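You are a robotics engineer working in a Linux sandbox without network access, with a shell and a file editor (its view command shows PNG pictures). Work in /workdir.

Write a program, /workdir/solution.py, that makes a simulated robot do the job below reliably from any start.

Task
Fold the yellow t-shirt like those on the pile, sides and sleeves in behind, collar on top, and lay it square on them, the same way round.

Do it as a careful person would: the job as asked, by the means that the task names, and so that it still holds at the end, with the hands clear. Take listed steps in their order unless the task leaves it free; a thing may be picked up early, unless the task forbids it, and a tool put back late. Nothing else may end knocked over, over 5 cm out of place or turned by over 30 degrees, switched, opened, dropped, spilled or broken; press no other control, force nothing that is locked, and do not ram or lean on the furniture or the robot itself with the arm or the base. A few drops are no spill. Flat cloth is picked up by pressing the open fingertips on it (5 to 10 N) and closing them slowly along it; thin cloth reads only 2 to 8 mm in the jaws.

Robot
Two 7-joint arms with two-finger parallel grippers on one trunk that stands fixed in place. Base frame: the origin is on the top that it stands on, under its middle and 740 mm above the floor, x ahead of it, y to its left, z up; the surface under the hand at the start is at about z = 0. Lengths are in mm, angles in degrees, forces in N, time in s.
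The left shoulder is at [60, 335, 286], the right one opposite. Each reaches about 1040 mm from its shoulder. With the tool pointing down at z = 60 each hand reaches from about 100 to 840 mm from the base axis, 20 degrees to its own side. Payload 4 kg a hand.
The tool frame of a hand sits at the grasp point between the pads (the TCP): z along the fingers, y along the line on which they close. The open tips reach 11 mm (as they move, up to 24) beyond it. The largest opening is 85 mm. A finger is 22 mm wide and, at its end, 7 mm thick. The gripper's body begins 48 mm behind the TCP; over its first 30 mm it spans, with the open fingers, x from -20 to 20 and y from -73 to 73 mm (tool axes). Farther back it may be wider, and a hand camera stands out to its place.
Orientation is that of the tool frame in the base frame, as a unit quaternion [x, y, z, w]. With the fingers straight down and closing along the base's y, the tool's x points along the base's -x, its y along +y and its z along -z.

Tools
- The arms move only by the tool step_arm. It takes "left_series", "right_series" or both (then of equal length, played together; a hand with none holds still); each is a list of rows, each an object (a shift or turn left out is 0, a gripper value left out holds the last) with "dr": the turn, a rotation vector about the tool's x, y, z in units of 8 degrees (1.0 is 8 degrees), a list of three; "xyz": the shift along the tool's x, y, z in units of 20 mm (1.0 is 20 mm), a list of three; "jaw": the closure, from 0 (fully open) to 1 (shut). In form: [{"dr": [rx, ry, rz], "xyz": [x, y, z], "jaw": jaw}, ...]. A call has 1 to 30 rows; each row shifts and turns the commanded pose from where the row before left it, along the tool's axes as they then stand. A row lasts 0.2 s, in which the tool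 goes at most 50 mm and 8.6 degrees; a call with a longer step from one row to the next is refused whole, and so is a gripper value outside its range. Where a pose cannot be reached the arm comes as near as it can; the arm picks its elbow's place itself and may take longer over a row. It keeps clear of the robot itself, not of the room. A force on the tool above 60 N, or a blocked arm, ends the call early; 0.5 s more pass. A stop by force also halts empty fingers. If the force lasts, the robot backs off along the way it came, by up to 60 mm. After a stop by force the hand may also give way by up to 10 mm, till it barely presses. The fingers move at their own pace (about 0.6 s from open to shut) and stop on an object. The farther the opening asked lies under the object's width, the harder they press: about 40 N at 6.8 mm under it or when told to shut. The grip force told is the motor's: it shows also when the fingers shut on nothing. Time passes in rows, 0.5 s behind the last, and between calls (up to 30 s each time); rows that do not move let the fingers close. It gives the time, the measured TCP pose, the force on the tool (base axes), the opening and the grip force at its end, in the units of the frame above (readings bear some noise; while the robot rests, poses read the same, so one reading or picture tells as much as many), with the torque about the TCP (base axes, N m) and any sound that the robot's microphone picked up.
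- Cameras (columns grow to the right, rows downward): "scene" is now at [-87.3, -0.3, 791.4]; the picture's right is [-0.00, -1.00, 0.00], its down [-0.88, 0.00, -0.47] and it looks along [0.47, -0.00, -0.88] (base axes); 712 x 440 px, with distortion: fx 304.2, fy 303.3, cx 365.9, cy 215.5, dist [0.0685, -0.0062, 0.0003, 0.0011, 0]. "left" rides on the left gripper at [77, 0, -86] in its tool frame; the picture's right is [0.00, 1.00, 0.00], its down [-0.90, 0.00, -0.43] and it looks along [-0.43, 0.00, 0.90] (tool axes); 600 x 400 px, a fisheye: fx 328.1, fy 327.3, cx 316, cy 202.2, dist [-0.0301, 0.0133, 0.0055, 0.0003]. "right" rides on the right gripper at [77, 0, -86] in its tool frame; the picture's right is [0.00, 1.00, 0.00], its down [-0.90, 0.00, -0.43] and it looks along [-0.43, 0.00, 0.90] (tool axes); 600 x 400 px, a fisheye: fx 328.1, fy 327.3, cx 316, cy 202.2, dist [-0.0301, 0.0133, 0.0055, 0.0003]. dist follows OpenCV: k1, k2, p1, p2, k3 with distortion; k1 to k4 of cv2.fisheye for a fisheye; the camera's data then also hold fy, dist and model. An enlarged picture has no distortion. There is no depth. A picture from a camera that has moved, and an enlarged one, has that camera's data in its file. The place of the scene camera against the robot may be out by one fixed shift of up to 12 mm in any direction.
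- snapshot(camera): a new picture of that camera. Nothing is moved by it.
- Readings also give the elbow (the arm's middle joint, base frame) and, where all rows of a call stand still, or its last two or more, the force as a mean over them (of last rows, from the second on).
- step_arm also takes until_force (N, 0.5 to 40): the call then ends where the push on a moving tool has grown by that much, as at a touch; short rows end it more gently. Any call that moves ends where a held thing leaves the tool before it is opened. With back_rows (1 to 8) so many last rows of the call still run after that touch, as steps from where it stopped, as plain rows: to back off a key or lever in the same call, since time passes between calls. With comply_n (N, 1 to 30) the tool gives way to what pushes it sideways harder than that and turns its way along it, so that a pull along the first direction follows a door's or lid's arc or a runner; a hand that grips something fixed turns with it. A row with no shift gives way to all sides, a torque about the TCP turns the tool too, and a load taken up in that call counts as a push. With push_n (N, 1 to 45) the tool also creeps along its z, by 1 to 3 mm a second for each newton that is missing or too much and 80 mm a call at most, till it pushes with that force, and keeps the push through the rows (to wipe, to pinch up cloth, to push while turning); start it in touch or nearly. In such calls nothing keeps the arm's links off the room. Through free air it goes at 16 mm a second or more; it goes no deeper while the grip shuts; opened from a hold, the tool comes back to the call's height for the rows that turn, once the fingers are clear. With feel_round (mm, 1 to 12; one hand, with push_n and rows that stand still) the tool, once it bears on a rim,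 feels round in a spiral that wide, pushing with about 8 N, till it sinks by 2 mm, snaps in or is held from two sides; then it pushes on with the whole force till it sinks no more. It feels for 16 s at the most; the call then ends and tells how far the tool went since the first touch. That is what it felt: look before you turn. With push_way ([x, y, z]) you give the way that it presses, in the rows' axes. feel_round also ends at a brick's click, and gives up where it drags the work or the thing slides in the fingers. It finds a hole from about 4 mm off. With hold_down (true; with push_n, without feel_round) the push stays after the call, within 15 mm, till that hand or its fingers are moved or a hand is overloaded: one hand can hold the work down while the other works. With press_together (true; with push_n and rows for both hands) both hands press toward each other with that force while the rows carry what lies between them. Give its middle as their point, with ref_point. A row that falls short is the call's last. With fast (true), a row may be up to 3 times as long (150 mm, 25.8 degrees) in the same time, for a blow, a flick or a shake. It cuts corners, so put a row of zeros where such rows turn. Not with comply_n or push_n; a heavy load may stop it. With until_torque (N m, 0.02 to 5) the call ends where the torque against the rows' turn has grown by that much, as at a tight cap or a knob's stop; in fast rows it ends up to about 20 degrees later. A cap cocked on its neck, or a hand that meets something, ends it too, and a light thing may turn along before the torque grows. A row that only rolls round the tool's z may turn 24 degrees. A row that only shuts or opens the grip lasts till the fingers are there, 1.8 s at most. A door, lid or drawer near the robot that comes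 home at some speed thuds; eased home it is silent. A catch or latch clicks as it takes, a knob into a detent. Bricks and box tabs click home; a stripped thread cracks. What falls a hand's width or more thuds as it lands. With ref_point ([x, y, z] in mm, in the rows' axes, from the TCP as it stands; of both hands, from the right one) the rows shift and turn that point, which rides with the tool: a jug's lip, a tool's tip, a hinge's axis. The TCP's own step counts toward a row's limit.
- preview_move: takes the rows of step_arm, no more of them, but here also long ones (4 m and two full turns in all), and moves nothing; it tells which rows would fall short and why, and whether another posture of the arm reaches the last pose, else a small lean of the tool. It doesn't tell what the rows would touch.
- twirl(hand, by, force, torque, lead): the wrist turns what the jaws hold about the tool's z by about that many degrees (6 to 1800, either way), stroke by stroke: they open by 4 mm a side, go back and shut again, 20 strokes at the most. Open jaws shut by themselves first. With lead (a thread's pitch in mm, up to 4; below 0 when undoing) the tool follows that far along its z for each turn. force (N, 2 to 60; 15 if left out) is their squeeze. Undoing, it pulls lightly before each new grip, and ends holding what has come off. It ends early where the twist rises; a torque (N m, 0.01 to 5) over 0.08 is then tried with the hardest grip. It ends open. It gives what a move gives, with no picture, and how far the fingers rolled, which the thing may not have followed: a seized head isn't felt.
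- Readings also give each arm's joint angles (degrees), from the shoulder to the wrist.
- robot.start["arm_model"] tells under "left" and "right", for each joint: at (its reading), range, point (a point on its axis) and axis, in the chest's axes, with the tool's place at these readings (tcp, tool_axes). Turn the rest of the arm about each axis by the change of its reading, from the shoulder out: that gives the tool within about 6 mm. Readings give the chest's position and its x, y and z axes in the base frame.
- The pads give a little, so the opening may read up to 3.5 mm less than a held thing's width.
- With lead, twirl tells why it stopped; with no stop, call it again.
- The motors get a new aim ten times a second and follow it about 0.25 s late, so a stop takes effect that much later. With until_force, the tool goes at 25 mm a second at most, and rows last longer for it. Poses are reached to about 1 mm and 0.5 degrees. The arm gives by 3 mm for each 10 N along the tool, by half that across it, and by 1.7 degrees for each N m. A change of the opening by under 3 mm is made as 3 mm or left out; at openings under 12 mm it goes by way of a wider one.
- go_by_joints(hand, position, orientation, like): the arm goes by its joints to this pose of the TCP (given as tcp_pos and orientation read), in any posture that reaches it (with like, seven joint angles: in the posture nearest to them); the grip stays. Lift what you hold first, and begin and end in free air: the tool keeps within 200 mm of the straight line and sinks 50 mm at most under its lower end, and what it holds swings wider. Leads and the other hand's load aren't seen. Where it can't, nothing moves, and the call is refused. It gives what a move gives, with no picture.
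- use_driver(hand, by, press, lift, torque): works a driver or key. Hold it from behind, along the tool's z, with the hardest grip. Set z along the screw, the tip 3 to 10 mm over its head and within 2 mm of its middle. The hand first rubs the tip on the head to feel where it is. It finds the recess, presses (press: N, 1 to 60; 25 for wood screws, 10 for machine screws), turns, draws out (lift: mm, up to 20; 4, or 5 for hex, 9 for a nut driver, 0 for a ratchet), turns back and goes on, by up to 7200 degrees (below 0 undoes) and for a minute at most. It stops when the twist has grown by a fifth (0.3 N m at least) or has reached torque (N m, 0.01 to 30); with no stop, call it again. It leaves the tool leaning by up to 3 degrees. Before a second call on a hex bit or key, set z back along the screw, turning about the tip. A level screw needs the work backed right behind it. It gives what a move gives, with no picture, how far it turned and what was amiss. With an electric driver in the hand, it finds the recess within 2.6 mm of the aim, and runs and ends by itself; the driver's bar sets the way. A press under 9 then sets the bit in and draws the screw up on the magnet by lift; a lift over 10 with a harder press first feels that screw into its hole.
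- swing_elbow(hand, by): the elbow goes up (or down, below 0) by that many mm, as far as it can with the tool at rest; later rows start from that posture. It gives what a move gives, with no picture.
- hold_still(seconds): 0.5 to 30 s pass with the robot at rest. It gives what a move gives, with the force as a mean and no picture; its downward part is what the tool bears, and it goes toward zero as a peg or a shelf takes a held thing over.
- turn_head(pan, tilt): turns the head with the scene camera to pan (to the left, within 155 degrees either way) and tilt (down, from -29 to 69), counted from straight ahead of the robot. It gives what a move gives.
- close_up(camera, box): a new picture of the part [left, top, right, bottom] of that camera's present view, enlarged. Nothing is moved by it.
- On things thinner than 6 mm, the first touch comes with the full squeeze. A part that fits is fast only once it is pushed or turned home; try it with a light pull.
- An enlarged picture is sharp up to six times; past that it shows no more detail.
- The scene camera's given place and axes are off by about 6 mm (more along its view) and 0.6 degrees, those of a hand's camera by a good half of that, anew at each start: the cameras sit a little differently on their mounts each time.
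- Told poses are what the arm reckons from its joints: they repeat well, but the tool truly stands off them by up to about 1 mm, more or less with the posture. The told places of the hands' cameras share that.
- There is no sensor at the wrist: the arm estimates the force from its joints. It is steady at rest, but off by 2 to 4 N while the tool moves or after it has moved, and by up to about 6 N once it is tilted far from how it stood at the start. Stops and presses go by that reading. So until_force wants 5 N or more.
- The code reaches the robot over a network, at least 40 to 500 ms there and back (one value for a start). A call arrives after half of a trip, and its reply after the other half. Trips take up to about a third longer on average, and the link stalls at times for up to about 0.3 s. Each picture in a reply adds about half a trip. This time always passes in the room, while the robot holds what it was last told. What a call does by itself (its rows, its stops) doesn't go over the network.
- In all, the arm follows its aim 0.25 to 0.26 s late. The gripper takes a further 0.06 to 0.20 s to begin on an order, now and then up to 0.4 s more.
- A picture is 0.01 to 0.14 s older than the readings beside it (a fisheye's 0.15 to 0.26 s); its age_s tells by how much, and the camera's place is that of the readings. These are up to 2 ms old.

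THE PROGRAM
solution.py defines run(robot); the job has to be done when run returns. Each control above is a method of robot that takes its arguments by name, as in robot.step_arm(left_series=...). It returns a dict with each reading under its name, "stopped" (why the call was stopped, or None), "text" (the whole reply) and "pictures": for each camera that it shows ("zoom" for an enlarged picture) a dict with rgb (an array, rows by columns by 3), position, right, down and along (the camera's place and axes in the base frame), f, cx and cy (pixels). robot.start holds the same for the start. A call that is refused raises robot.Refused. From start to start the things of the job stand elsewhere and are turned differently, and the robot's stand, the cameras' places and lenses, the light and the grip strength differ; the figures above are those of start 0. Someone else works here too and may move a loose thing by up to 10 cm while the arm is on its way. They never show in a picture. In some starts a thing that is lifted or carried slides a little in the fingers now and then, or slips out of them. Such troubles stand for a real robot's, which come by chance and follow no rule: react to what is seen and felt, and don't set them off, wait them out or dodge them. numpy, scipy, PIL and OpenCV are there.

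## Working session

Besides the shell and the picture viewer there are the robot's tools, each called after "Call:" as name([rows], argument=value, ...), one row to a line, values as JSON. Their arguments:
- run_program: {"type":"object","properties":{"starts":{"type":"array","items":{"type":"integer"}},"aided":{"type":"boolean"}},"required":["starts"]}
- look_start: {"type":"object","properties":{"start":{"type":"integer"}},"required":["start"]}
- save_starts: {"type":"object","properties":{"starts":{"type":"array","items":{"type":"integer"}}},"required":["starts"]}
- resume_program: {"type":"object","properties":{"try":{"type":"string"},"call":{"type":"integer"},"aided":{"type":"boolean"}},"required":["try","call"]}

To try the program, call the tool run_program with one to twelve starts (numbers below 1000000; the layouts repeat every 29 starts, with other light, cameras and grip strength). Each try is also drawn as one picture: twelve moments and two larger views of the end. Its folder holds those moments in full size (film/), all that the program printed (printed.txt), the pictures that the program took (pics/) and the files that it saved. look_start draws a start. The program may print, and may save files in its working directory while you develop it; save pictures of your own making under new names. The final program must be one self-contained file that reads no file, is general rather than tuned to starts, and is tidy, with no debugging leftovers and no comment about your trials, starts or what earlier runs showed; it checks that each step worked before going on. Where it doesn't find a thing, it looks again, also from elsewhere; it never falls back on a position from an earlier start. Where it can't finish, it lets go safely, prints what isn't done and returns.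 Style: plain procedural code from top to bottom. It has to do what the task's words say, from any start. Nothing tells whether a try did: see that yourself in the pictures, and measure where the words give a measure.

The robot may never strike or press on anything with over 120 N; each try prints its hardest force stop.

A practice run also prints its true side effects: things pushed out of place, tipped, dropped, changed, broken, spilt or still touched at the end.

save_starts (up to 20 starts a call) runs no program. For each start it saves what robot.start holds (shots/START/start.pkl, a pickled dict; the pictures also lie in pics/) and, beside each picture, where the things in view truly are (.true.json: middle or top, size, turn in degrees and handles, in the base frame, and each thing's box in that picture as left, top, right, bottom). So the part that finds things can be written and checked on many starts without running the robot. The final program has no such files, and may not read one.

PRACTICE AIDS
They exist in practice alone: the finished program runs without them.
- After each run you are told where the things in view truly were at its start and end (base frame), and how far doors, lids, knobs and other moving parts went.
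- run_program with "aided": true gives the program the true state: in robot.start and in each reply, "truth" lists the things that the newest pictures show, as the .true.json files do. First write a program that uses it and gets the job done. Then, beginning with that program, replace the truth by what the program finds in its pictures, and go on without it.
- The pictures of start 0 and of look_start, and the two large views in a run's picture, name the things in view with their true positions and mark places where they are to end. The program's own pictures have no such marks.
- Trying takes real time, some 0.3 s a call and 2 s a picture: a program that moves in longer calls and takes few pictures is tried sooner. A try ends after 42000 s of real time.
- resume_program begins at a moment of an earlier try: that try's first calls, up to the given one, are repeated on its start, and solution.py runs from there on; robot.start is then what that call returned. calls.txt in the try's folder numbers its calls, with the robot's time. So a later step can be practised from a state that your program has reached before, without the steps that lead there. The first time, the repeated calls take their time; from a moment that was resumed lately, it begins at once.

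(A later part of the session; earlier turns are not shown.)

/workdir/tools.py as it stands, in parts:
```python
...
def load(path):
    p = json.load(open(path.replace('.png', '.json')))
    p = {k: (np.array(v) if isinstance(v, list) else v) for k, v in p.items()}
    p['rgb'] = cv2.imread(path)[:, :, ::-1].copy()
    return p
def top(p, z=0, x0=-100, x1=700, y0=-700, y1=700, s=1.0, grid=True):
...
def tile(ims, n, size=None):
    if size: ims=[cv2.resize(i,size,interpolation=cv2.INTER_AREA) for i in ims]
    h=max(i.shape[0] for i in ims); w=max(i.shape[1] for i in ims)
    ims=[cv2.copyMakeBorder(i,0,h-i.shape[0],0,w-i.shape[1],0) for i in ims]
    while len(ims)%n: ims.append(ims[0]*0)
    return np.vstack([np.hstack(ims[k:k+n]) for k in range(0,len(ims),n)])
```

View /workdir/v/b.jpg

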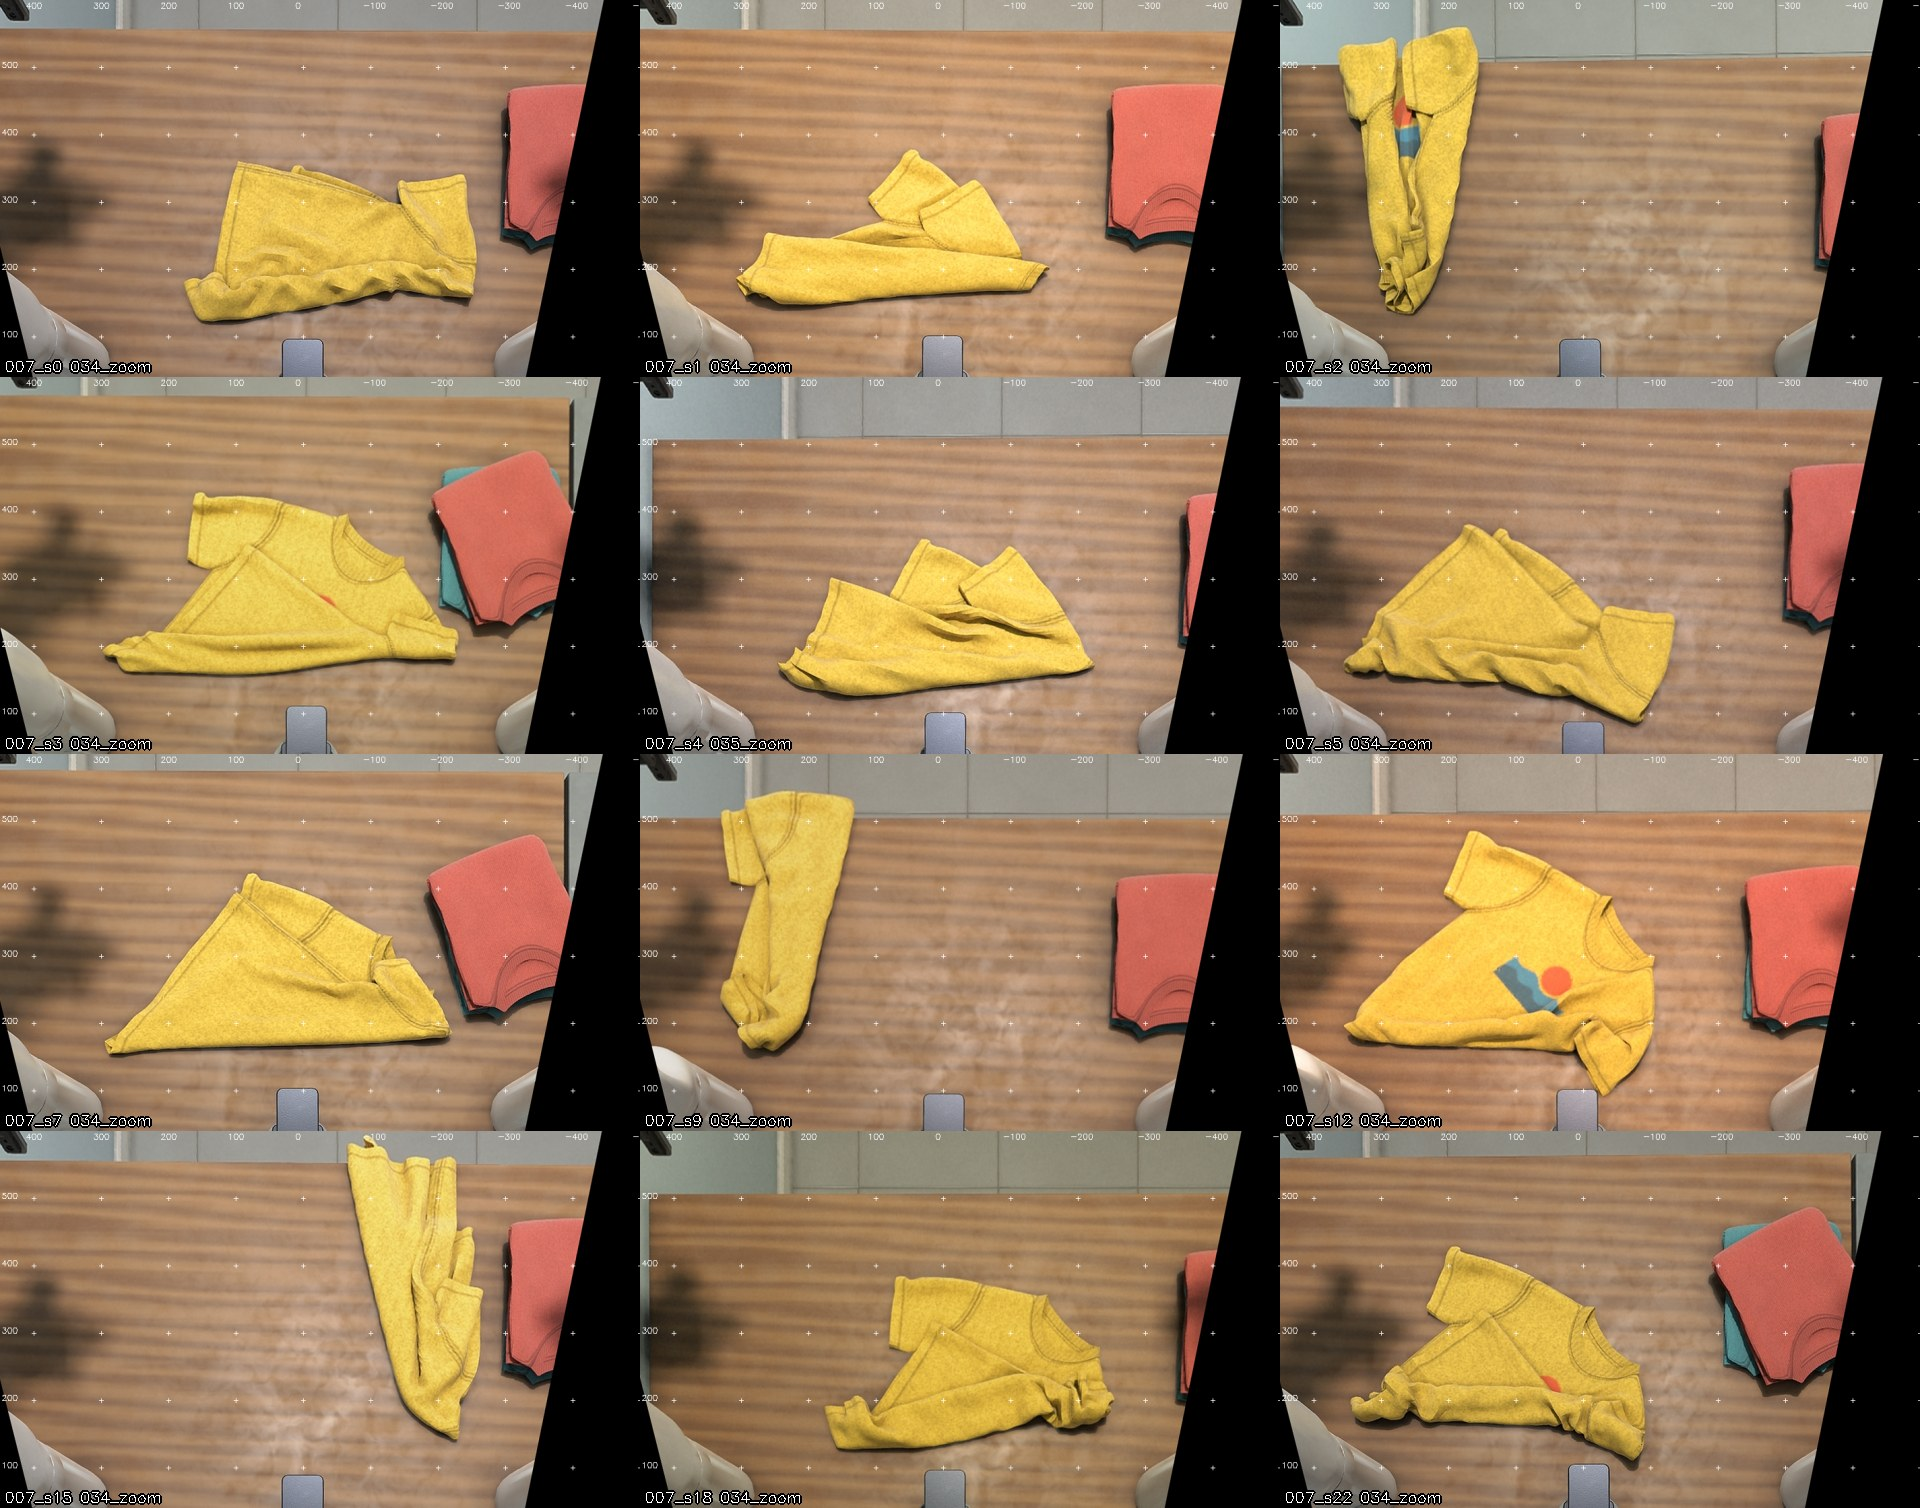

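View /workdir/v/a.jpg

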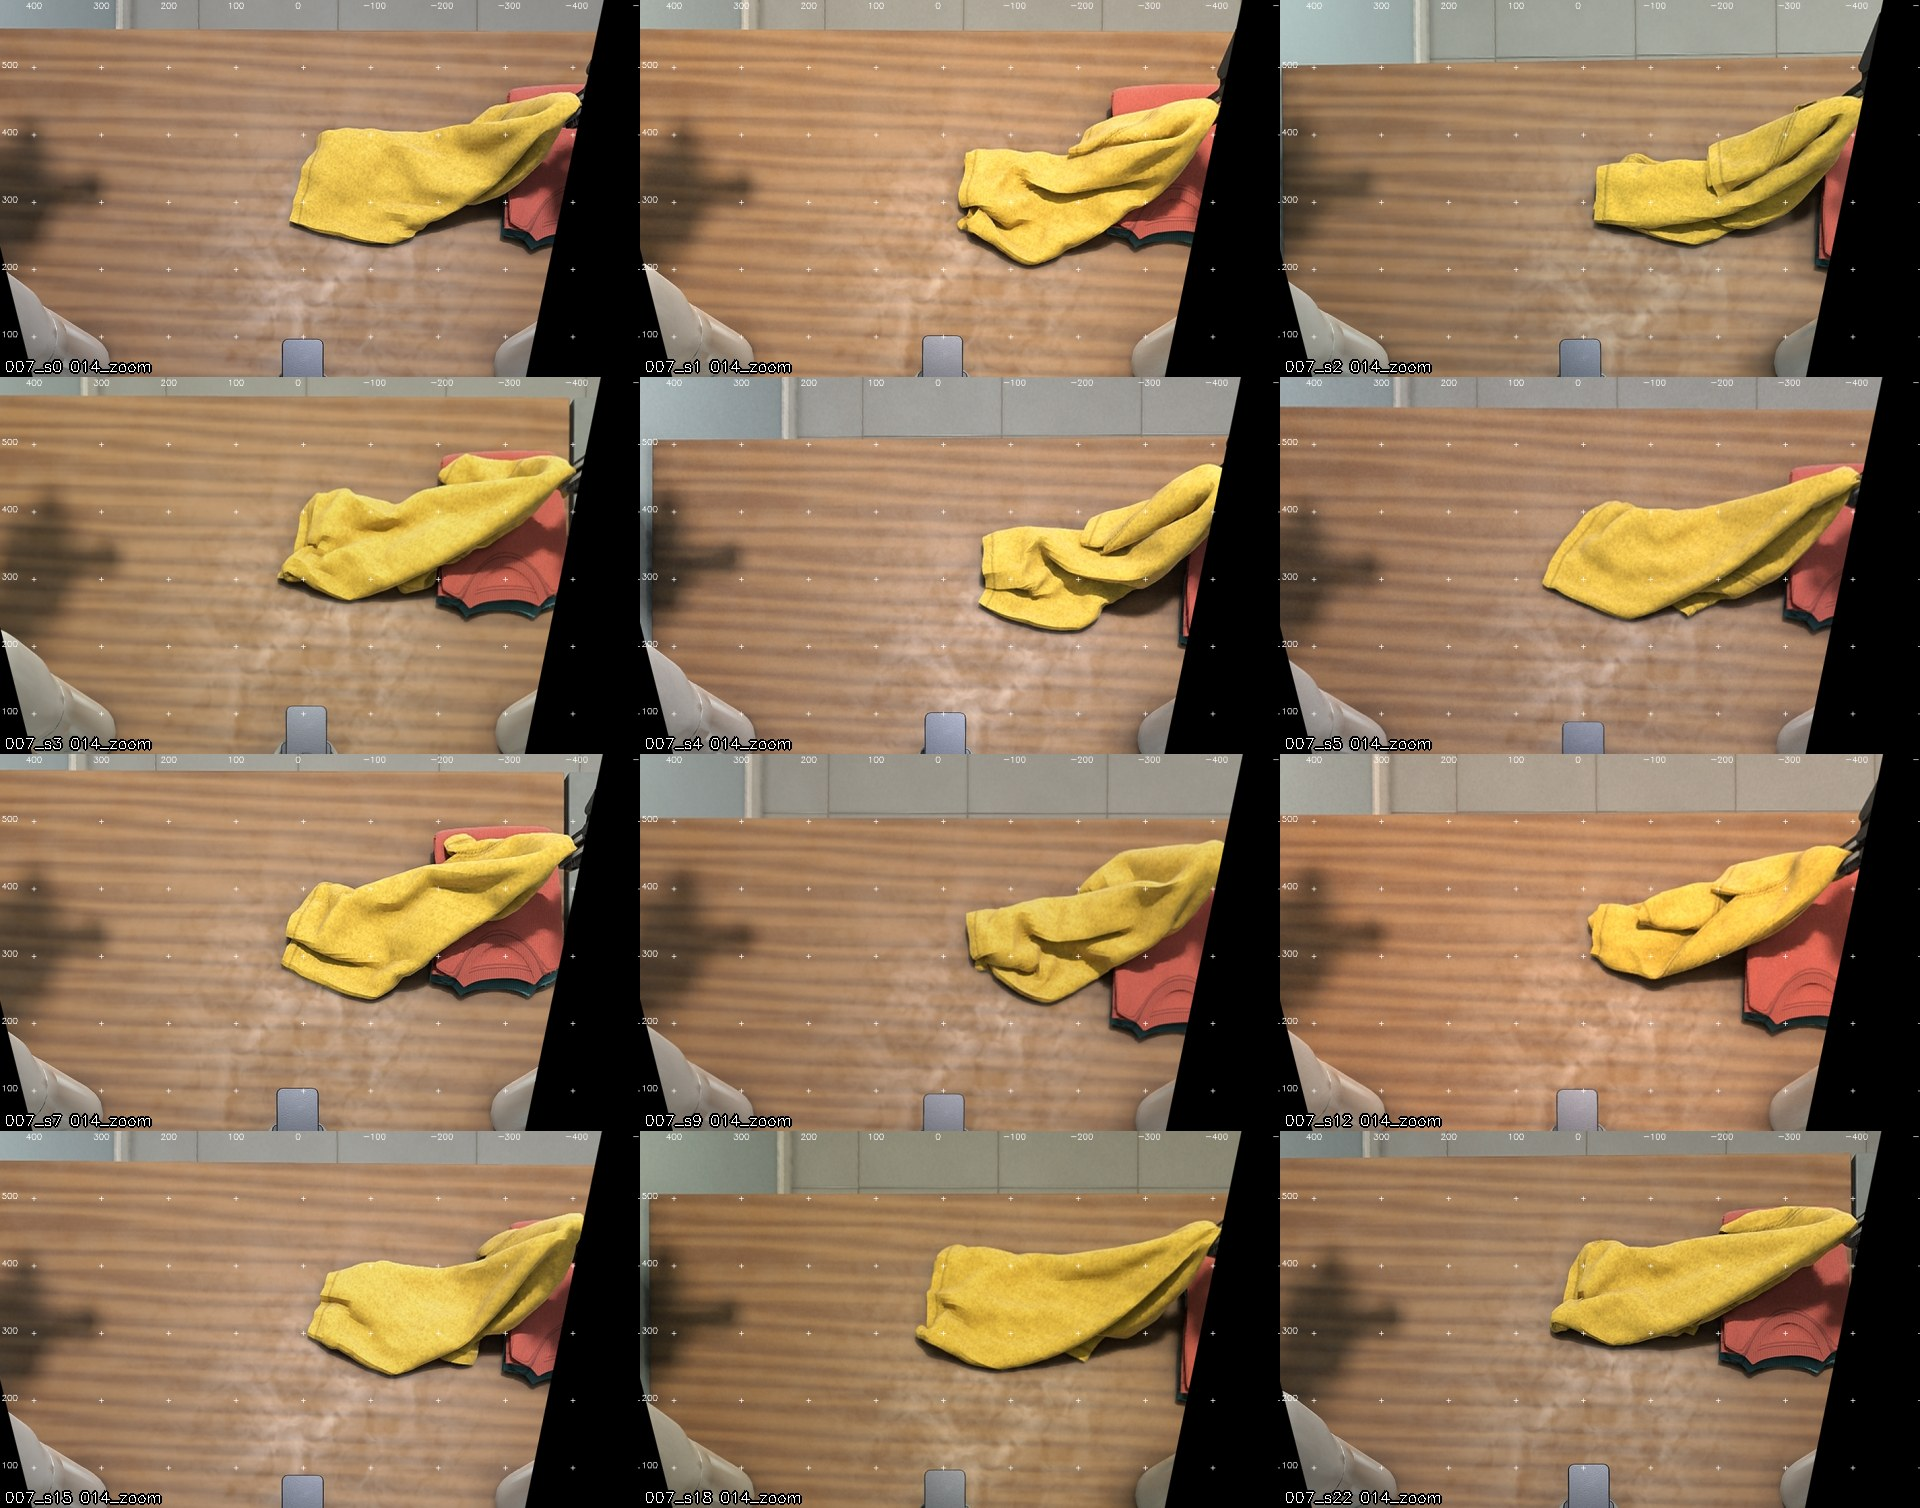

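View /workdir/start0/pics/000_scene.png

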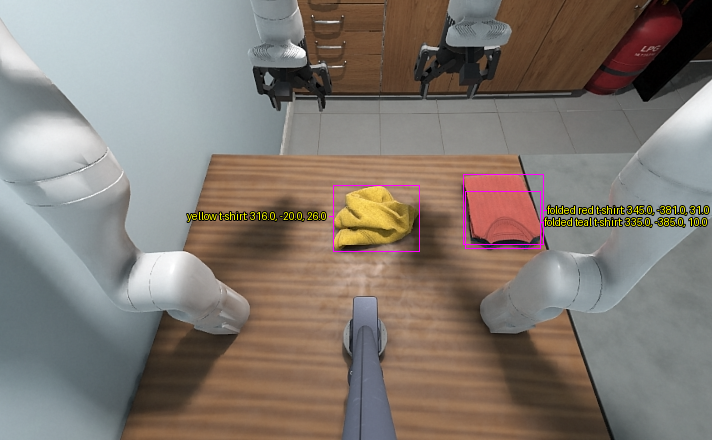

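```bash
cd /workdir; python mont.py 4 480 '007_start3:film:5,6,7,8,9,10,11' '007_start3:zoom:2' '007_start12:film:5,6,7,8,9,10,11' '007_start12:zoom:2'; cat runs/007_start3/calls.txt | cut -c1-110; grep -n "T {" runs/007_start12/printed.txt | tail -2
```

```text
16
1 1.4 s turn_head
2 9.8 s go_by_joints
3 17.2 s go_by_joints
4 17.5 s snapshot
5 18.0 s close_up
6 22.3 s step_arm
7 25.2 s step_arm
8 28.9 s step_arm
9 33.7 s step_arm
10 34.0 s close_up
11 37.7 s step_arm
12 41.0 s step_arm
13 43.0 s step_arm
14 47.4 s step_arm
15 51.7 s step_arm
16 52.0 s close_up
17 56.0 s step_arm
18 59.2 s step_arm
19 61.7 s step_arm
20 64.3 s step_arm
21 64.6 s snapshot
22 69.2 s step_arm
23 71.3 s step_arm
24 73.5 s step_arm
25 73.8 s close_up
62:     T {'own_corners': [[179.0, 302.0, 28.0], [292.0, 85.0, 1.0], [188.0, -255.0, 34.0], [457.0, 135.0, 9.0]], 'neck': [362.0, -106.0, 2.0], 'lies_open': 0.62, 'top_z': 47.0}
66:     T {'own_corners': [[170.0, 315.0, 2.0], [301.0, 120.0, 1.0], [93.0, -47.0, 2.0], [476.0, 144.0, 9.0]], 'neck': [330.0, -74.0, 2.0], 'lies_open': 0.65, 'top_z': 42.0}
```

View /workdir/v/a.jpg

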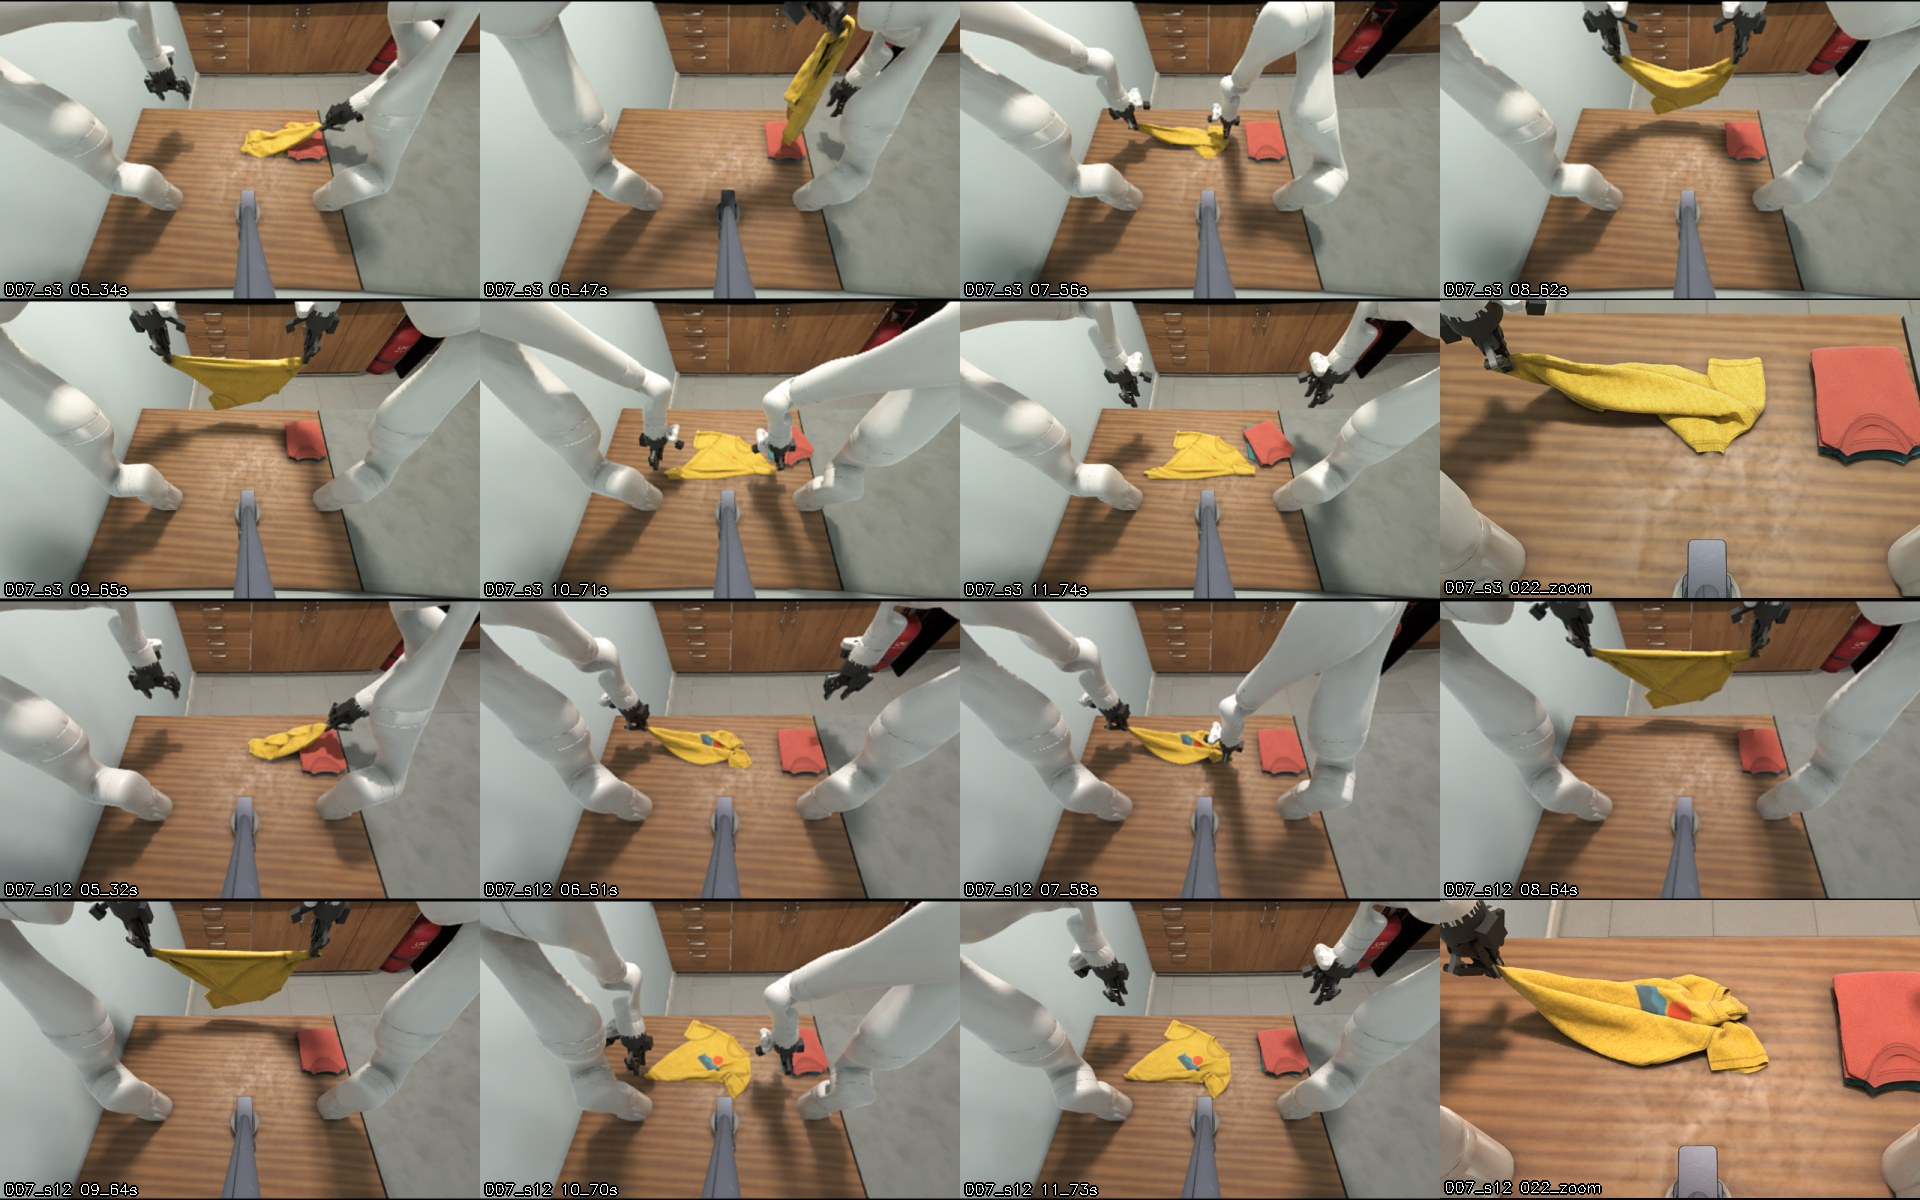

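```bash
cd /workdir; cat > t1.py <<'E'
from tools import *
a=top(load('runs/007_start12/pics/034_zoom.png'),z=3,x0=80,x1=520,y0=-160,y1=380,s=1.8)
b=top(load('runs/007_start3/pics/034_zoom.png'),z=3,x0=80,x1=520,y0=-240,y1=300,s=1.8)
cv2.imwrite('v/a.jpg',tile([a,b],2),[1,90])
E
python t1.py; grep "T {" runs/007_start3/printed.txt | tail -1; python - <<'E'
import json
print(json.dumps(json.load(open('/workdir/shots/3/pics/000_scene.true.json')))[:1500])
E
```

```text
     T {'own_corners': [[175.0, 299.0, 13.0], [334.0, 84.0, 9.0], [193.0, -227.0, 4.0], [404.0, 149.0, 17.0]], 'neck': [338.0, -97.0, 2.0], 'lies_open': 0.57, 'top_z': 27.0}
{"time_s": 0.0, "things": [{"name": "yellow t-shirt", "centre": [279.0, 152.0, 26.0], "corners": [[382.0, 96.0, 5.0], [355.0, 218.0, 31.0], [199.0, 260.0, 7.0], [225.0, 51.0, 8.0]], "top_z": 73.0, "own_corners": [[263.0, 162.0, 1.0], [285.0, 99.0, 1.0], [300.0, 60.0, 5.0], [228.0, 237.0, 1.0]], "lies_open": 0.24, "neck": [258.0, 39.0, 1.0], "box": [329, 191, 410, 244]}, {"name": "folded red t-shirt", "centre": [345.0, -281.0, 31.0], "size": [189.0, 229.0, 21.0], "yaw": 91.0, "tilt": 0, "foot_top_z": [21.0, 42.0], "box": [472, 205, 541, 280]}, {"name": "folded teal t-shirt", "centre": [335.0, -285.0, 10.0], "size": [189.0, 229.0, 21.0], "yaw": 89.0, "tilt": 0, "foot_top_z": [-2.0, 22.0], "box": [470, 244, 538, 284]}]}
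```

View /workdir/v/a.jpg

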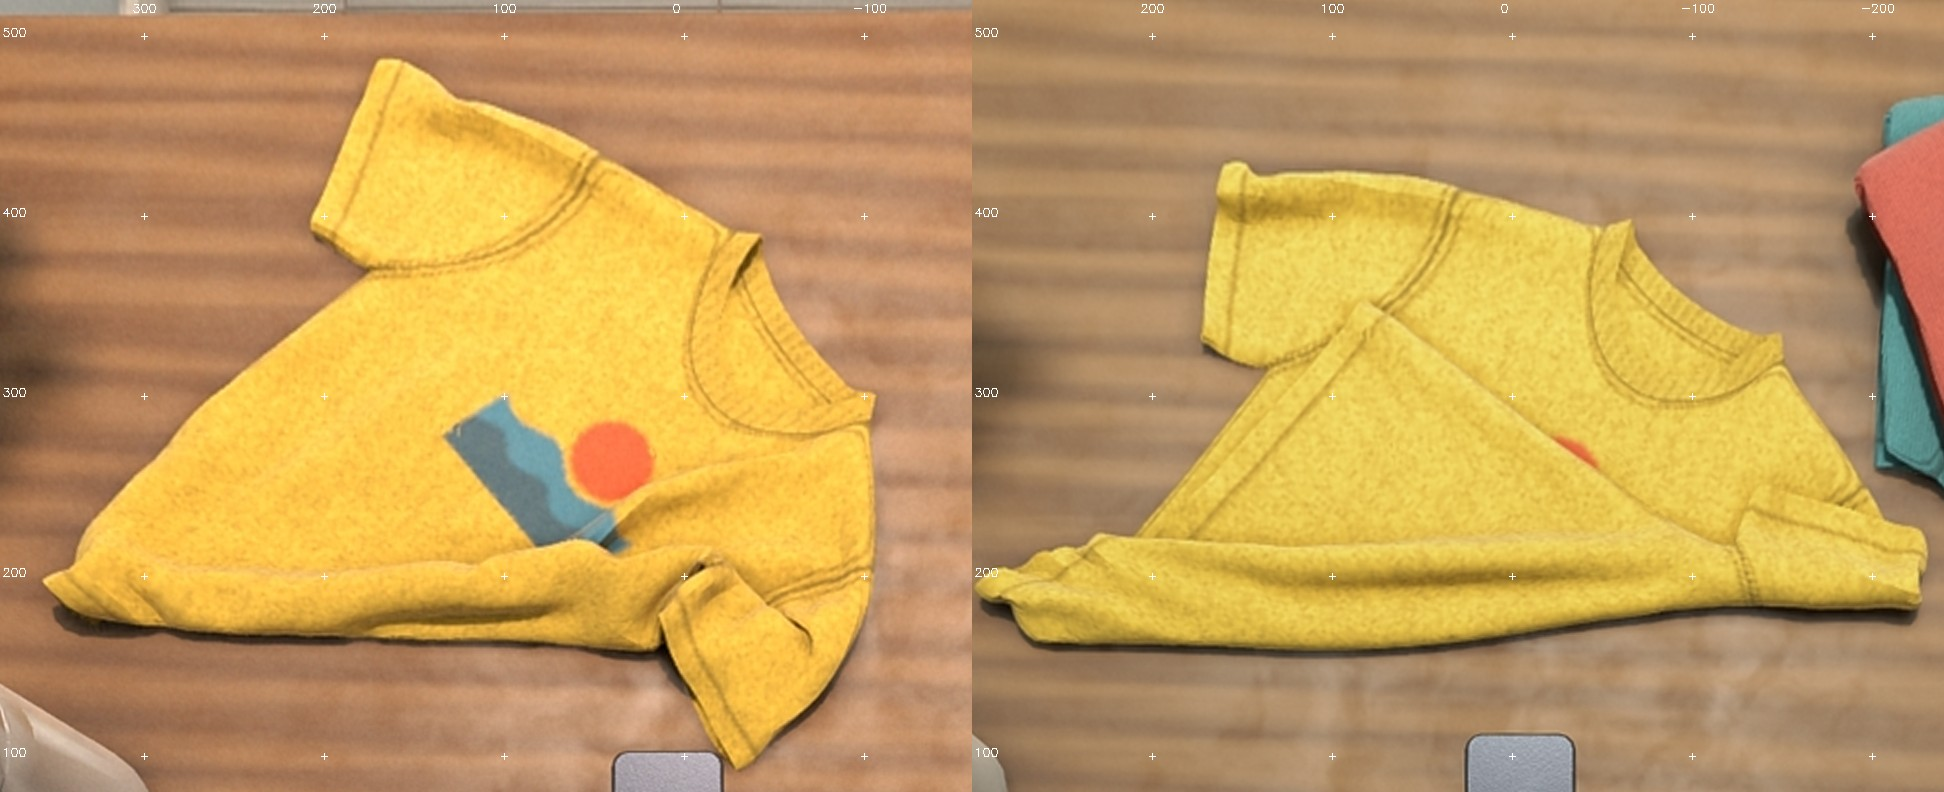

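```bash
cd /workdir; python - <<'E'
import json,collections
c=collections.defaultdict(list)
for n in range(29):
    t=json.load(open(f'shots/{n}/pics/000_scene.true.json'))['things']
    r=[x for x in t if 'red' in x['name']][0]; y=[x for x in t if 'yellow' in x['name']][0]
    c[tuple(r['centre'][:2])].append((n,y['centre'][:2]))
for k in sorted(c): print(k,c[k])
E
cat > t1.py <<'E'
from tools import *
ims=[]
for n in (0,2,3,12):
    ims.append(cv2.imread(f'shots/{n}/pics/000_right.png'))
    ims.append(cv2.imread(f'shots/{n}/pics/000_left.png'))
cv2.imwrite('v/a.jpg',tile(ims,4,(480,320)),[1,88])
E
python t1.py
```

```text
Traceback (most recent call last):
  File "<stdin>", line 5, in <module>
IndexError: list index out of range
```

View /workdir/v/a.jpg

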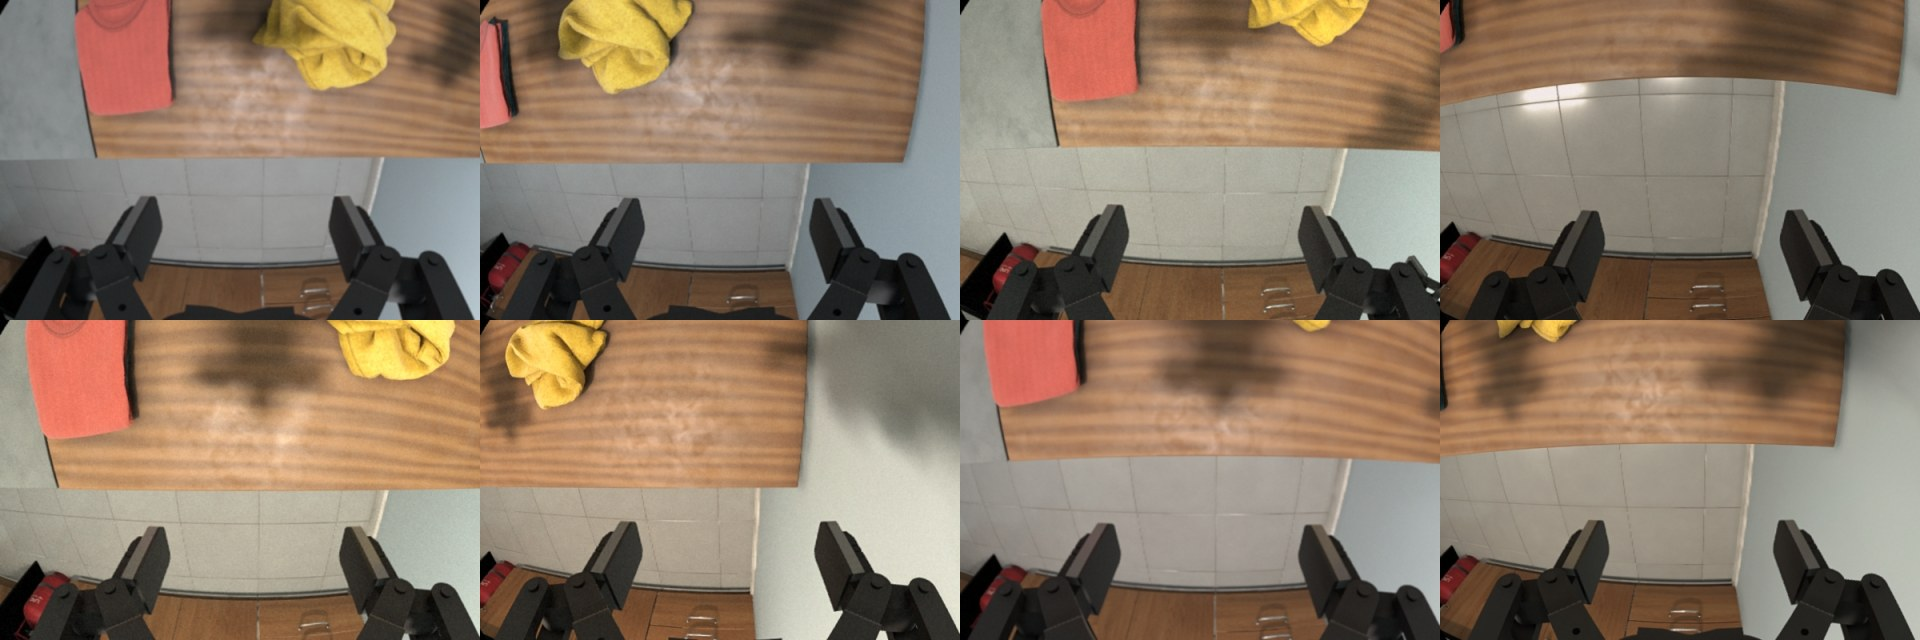

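```bash
cd /workdir; python - <<'E'
import json,collections,glob
c=collections.defaultdict(list)
for n in range(29):
    t=sum([json.load(open(f))['things'] for f in glob.glob(f'shots/{n}/pics/*.true.json')],[])
    r=[x for x in t if 'red' in x['name']]; y=[x for x in t if 'yellow' in x['name']]
    if not r: print(n,set(x['name'] for x in t)); continue
    c[tuple(r[0]['centre'][:2])].append((n,[int(v) for v in y[0]['centre'][:2]] if y else None))
for k in sorted(c): print(k,c[k])
E
```

```text
21 {'yellow t-shirt'}
(295.0, -431.0) [(2, [198, -53]), (4, [191, -75]), (18, [189, 5]), (26, [192, -84])]
(295.0, -331.0) [(9, [211, 107]), (12, [207, 59]), (19, [238, 107]), (25, [206, 112]), (27, [203, 83]), (28, [195, 109])]
(345.0, -381.0) [(0, [316, -20]), (5, [238, -9]), (6, [315, 12]), (8, [264, -64]), (10, [220, 51]), (13, [244, -35]), (14, [325, -34]), (15, [355, -18]), (16, [251, -34]), (17, [250, -25]), (20, [216, -42]), (24, [247, 50])]
(345.0, -331.0) [(1, [212, 24]), (23, [218, 89])]
(345.0, -281.0) [(3, [279, 152]), (7, [305, 137]), (11, [252, 76]), (22, [273, 94])]
```

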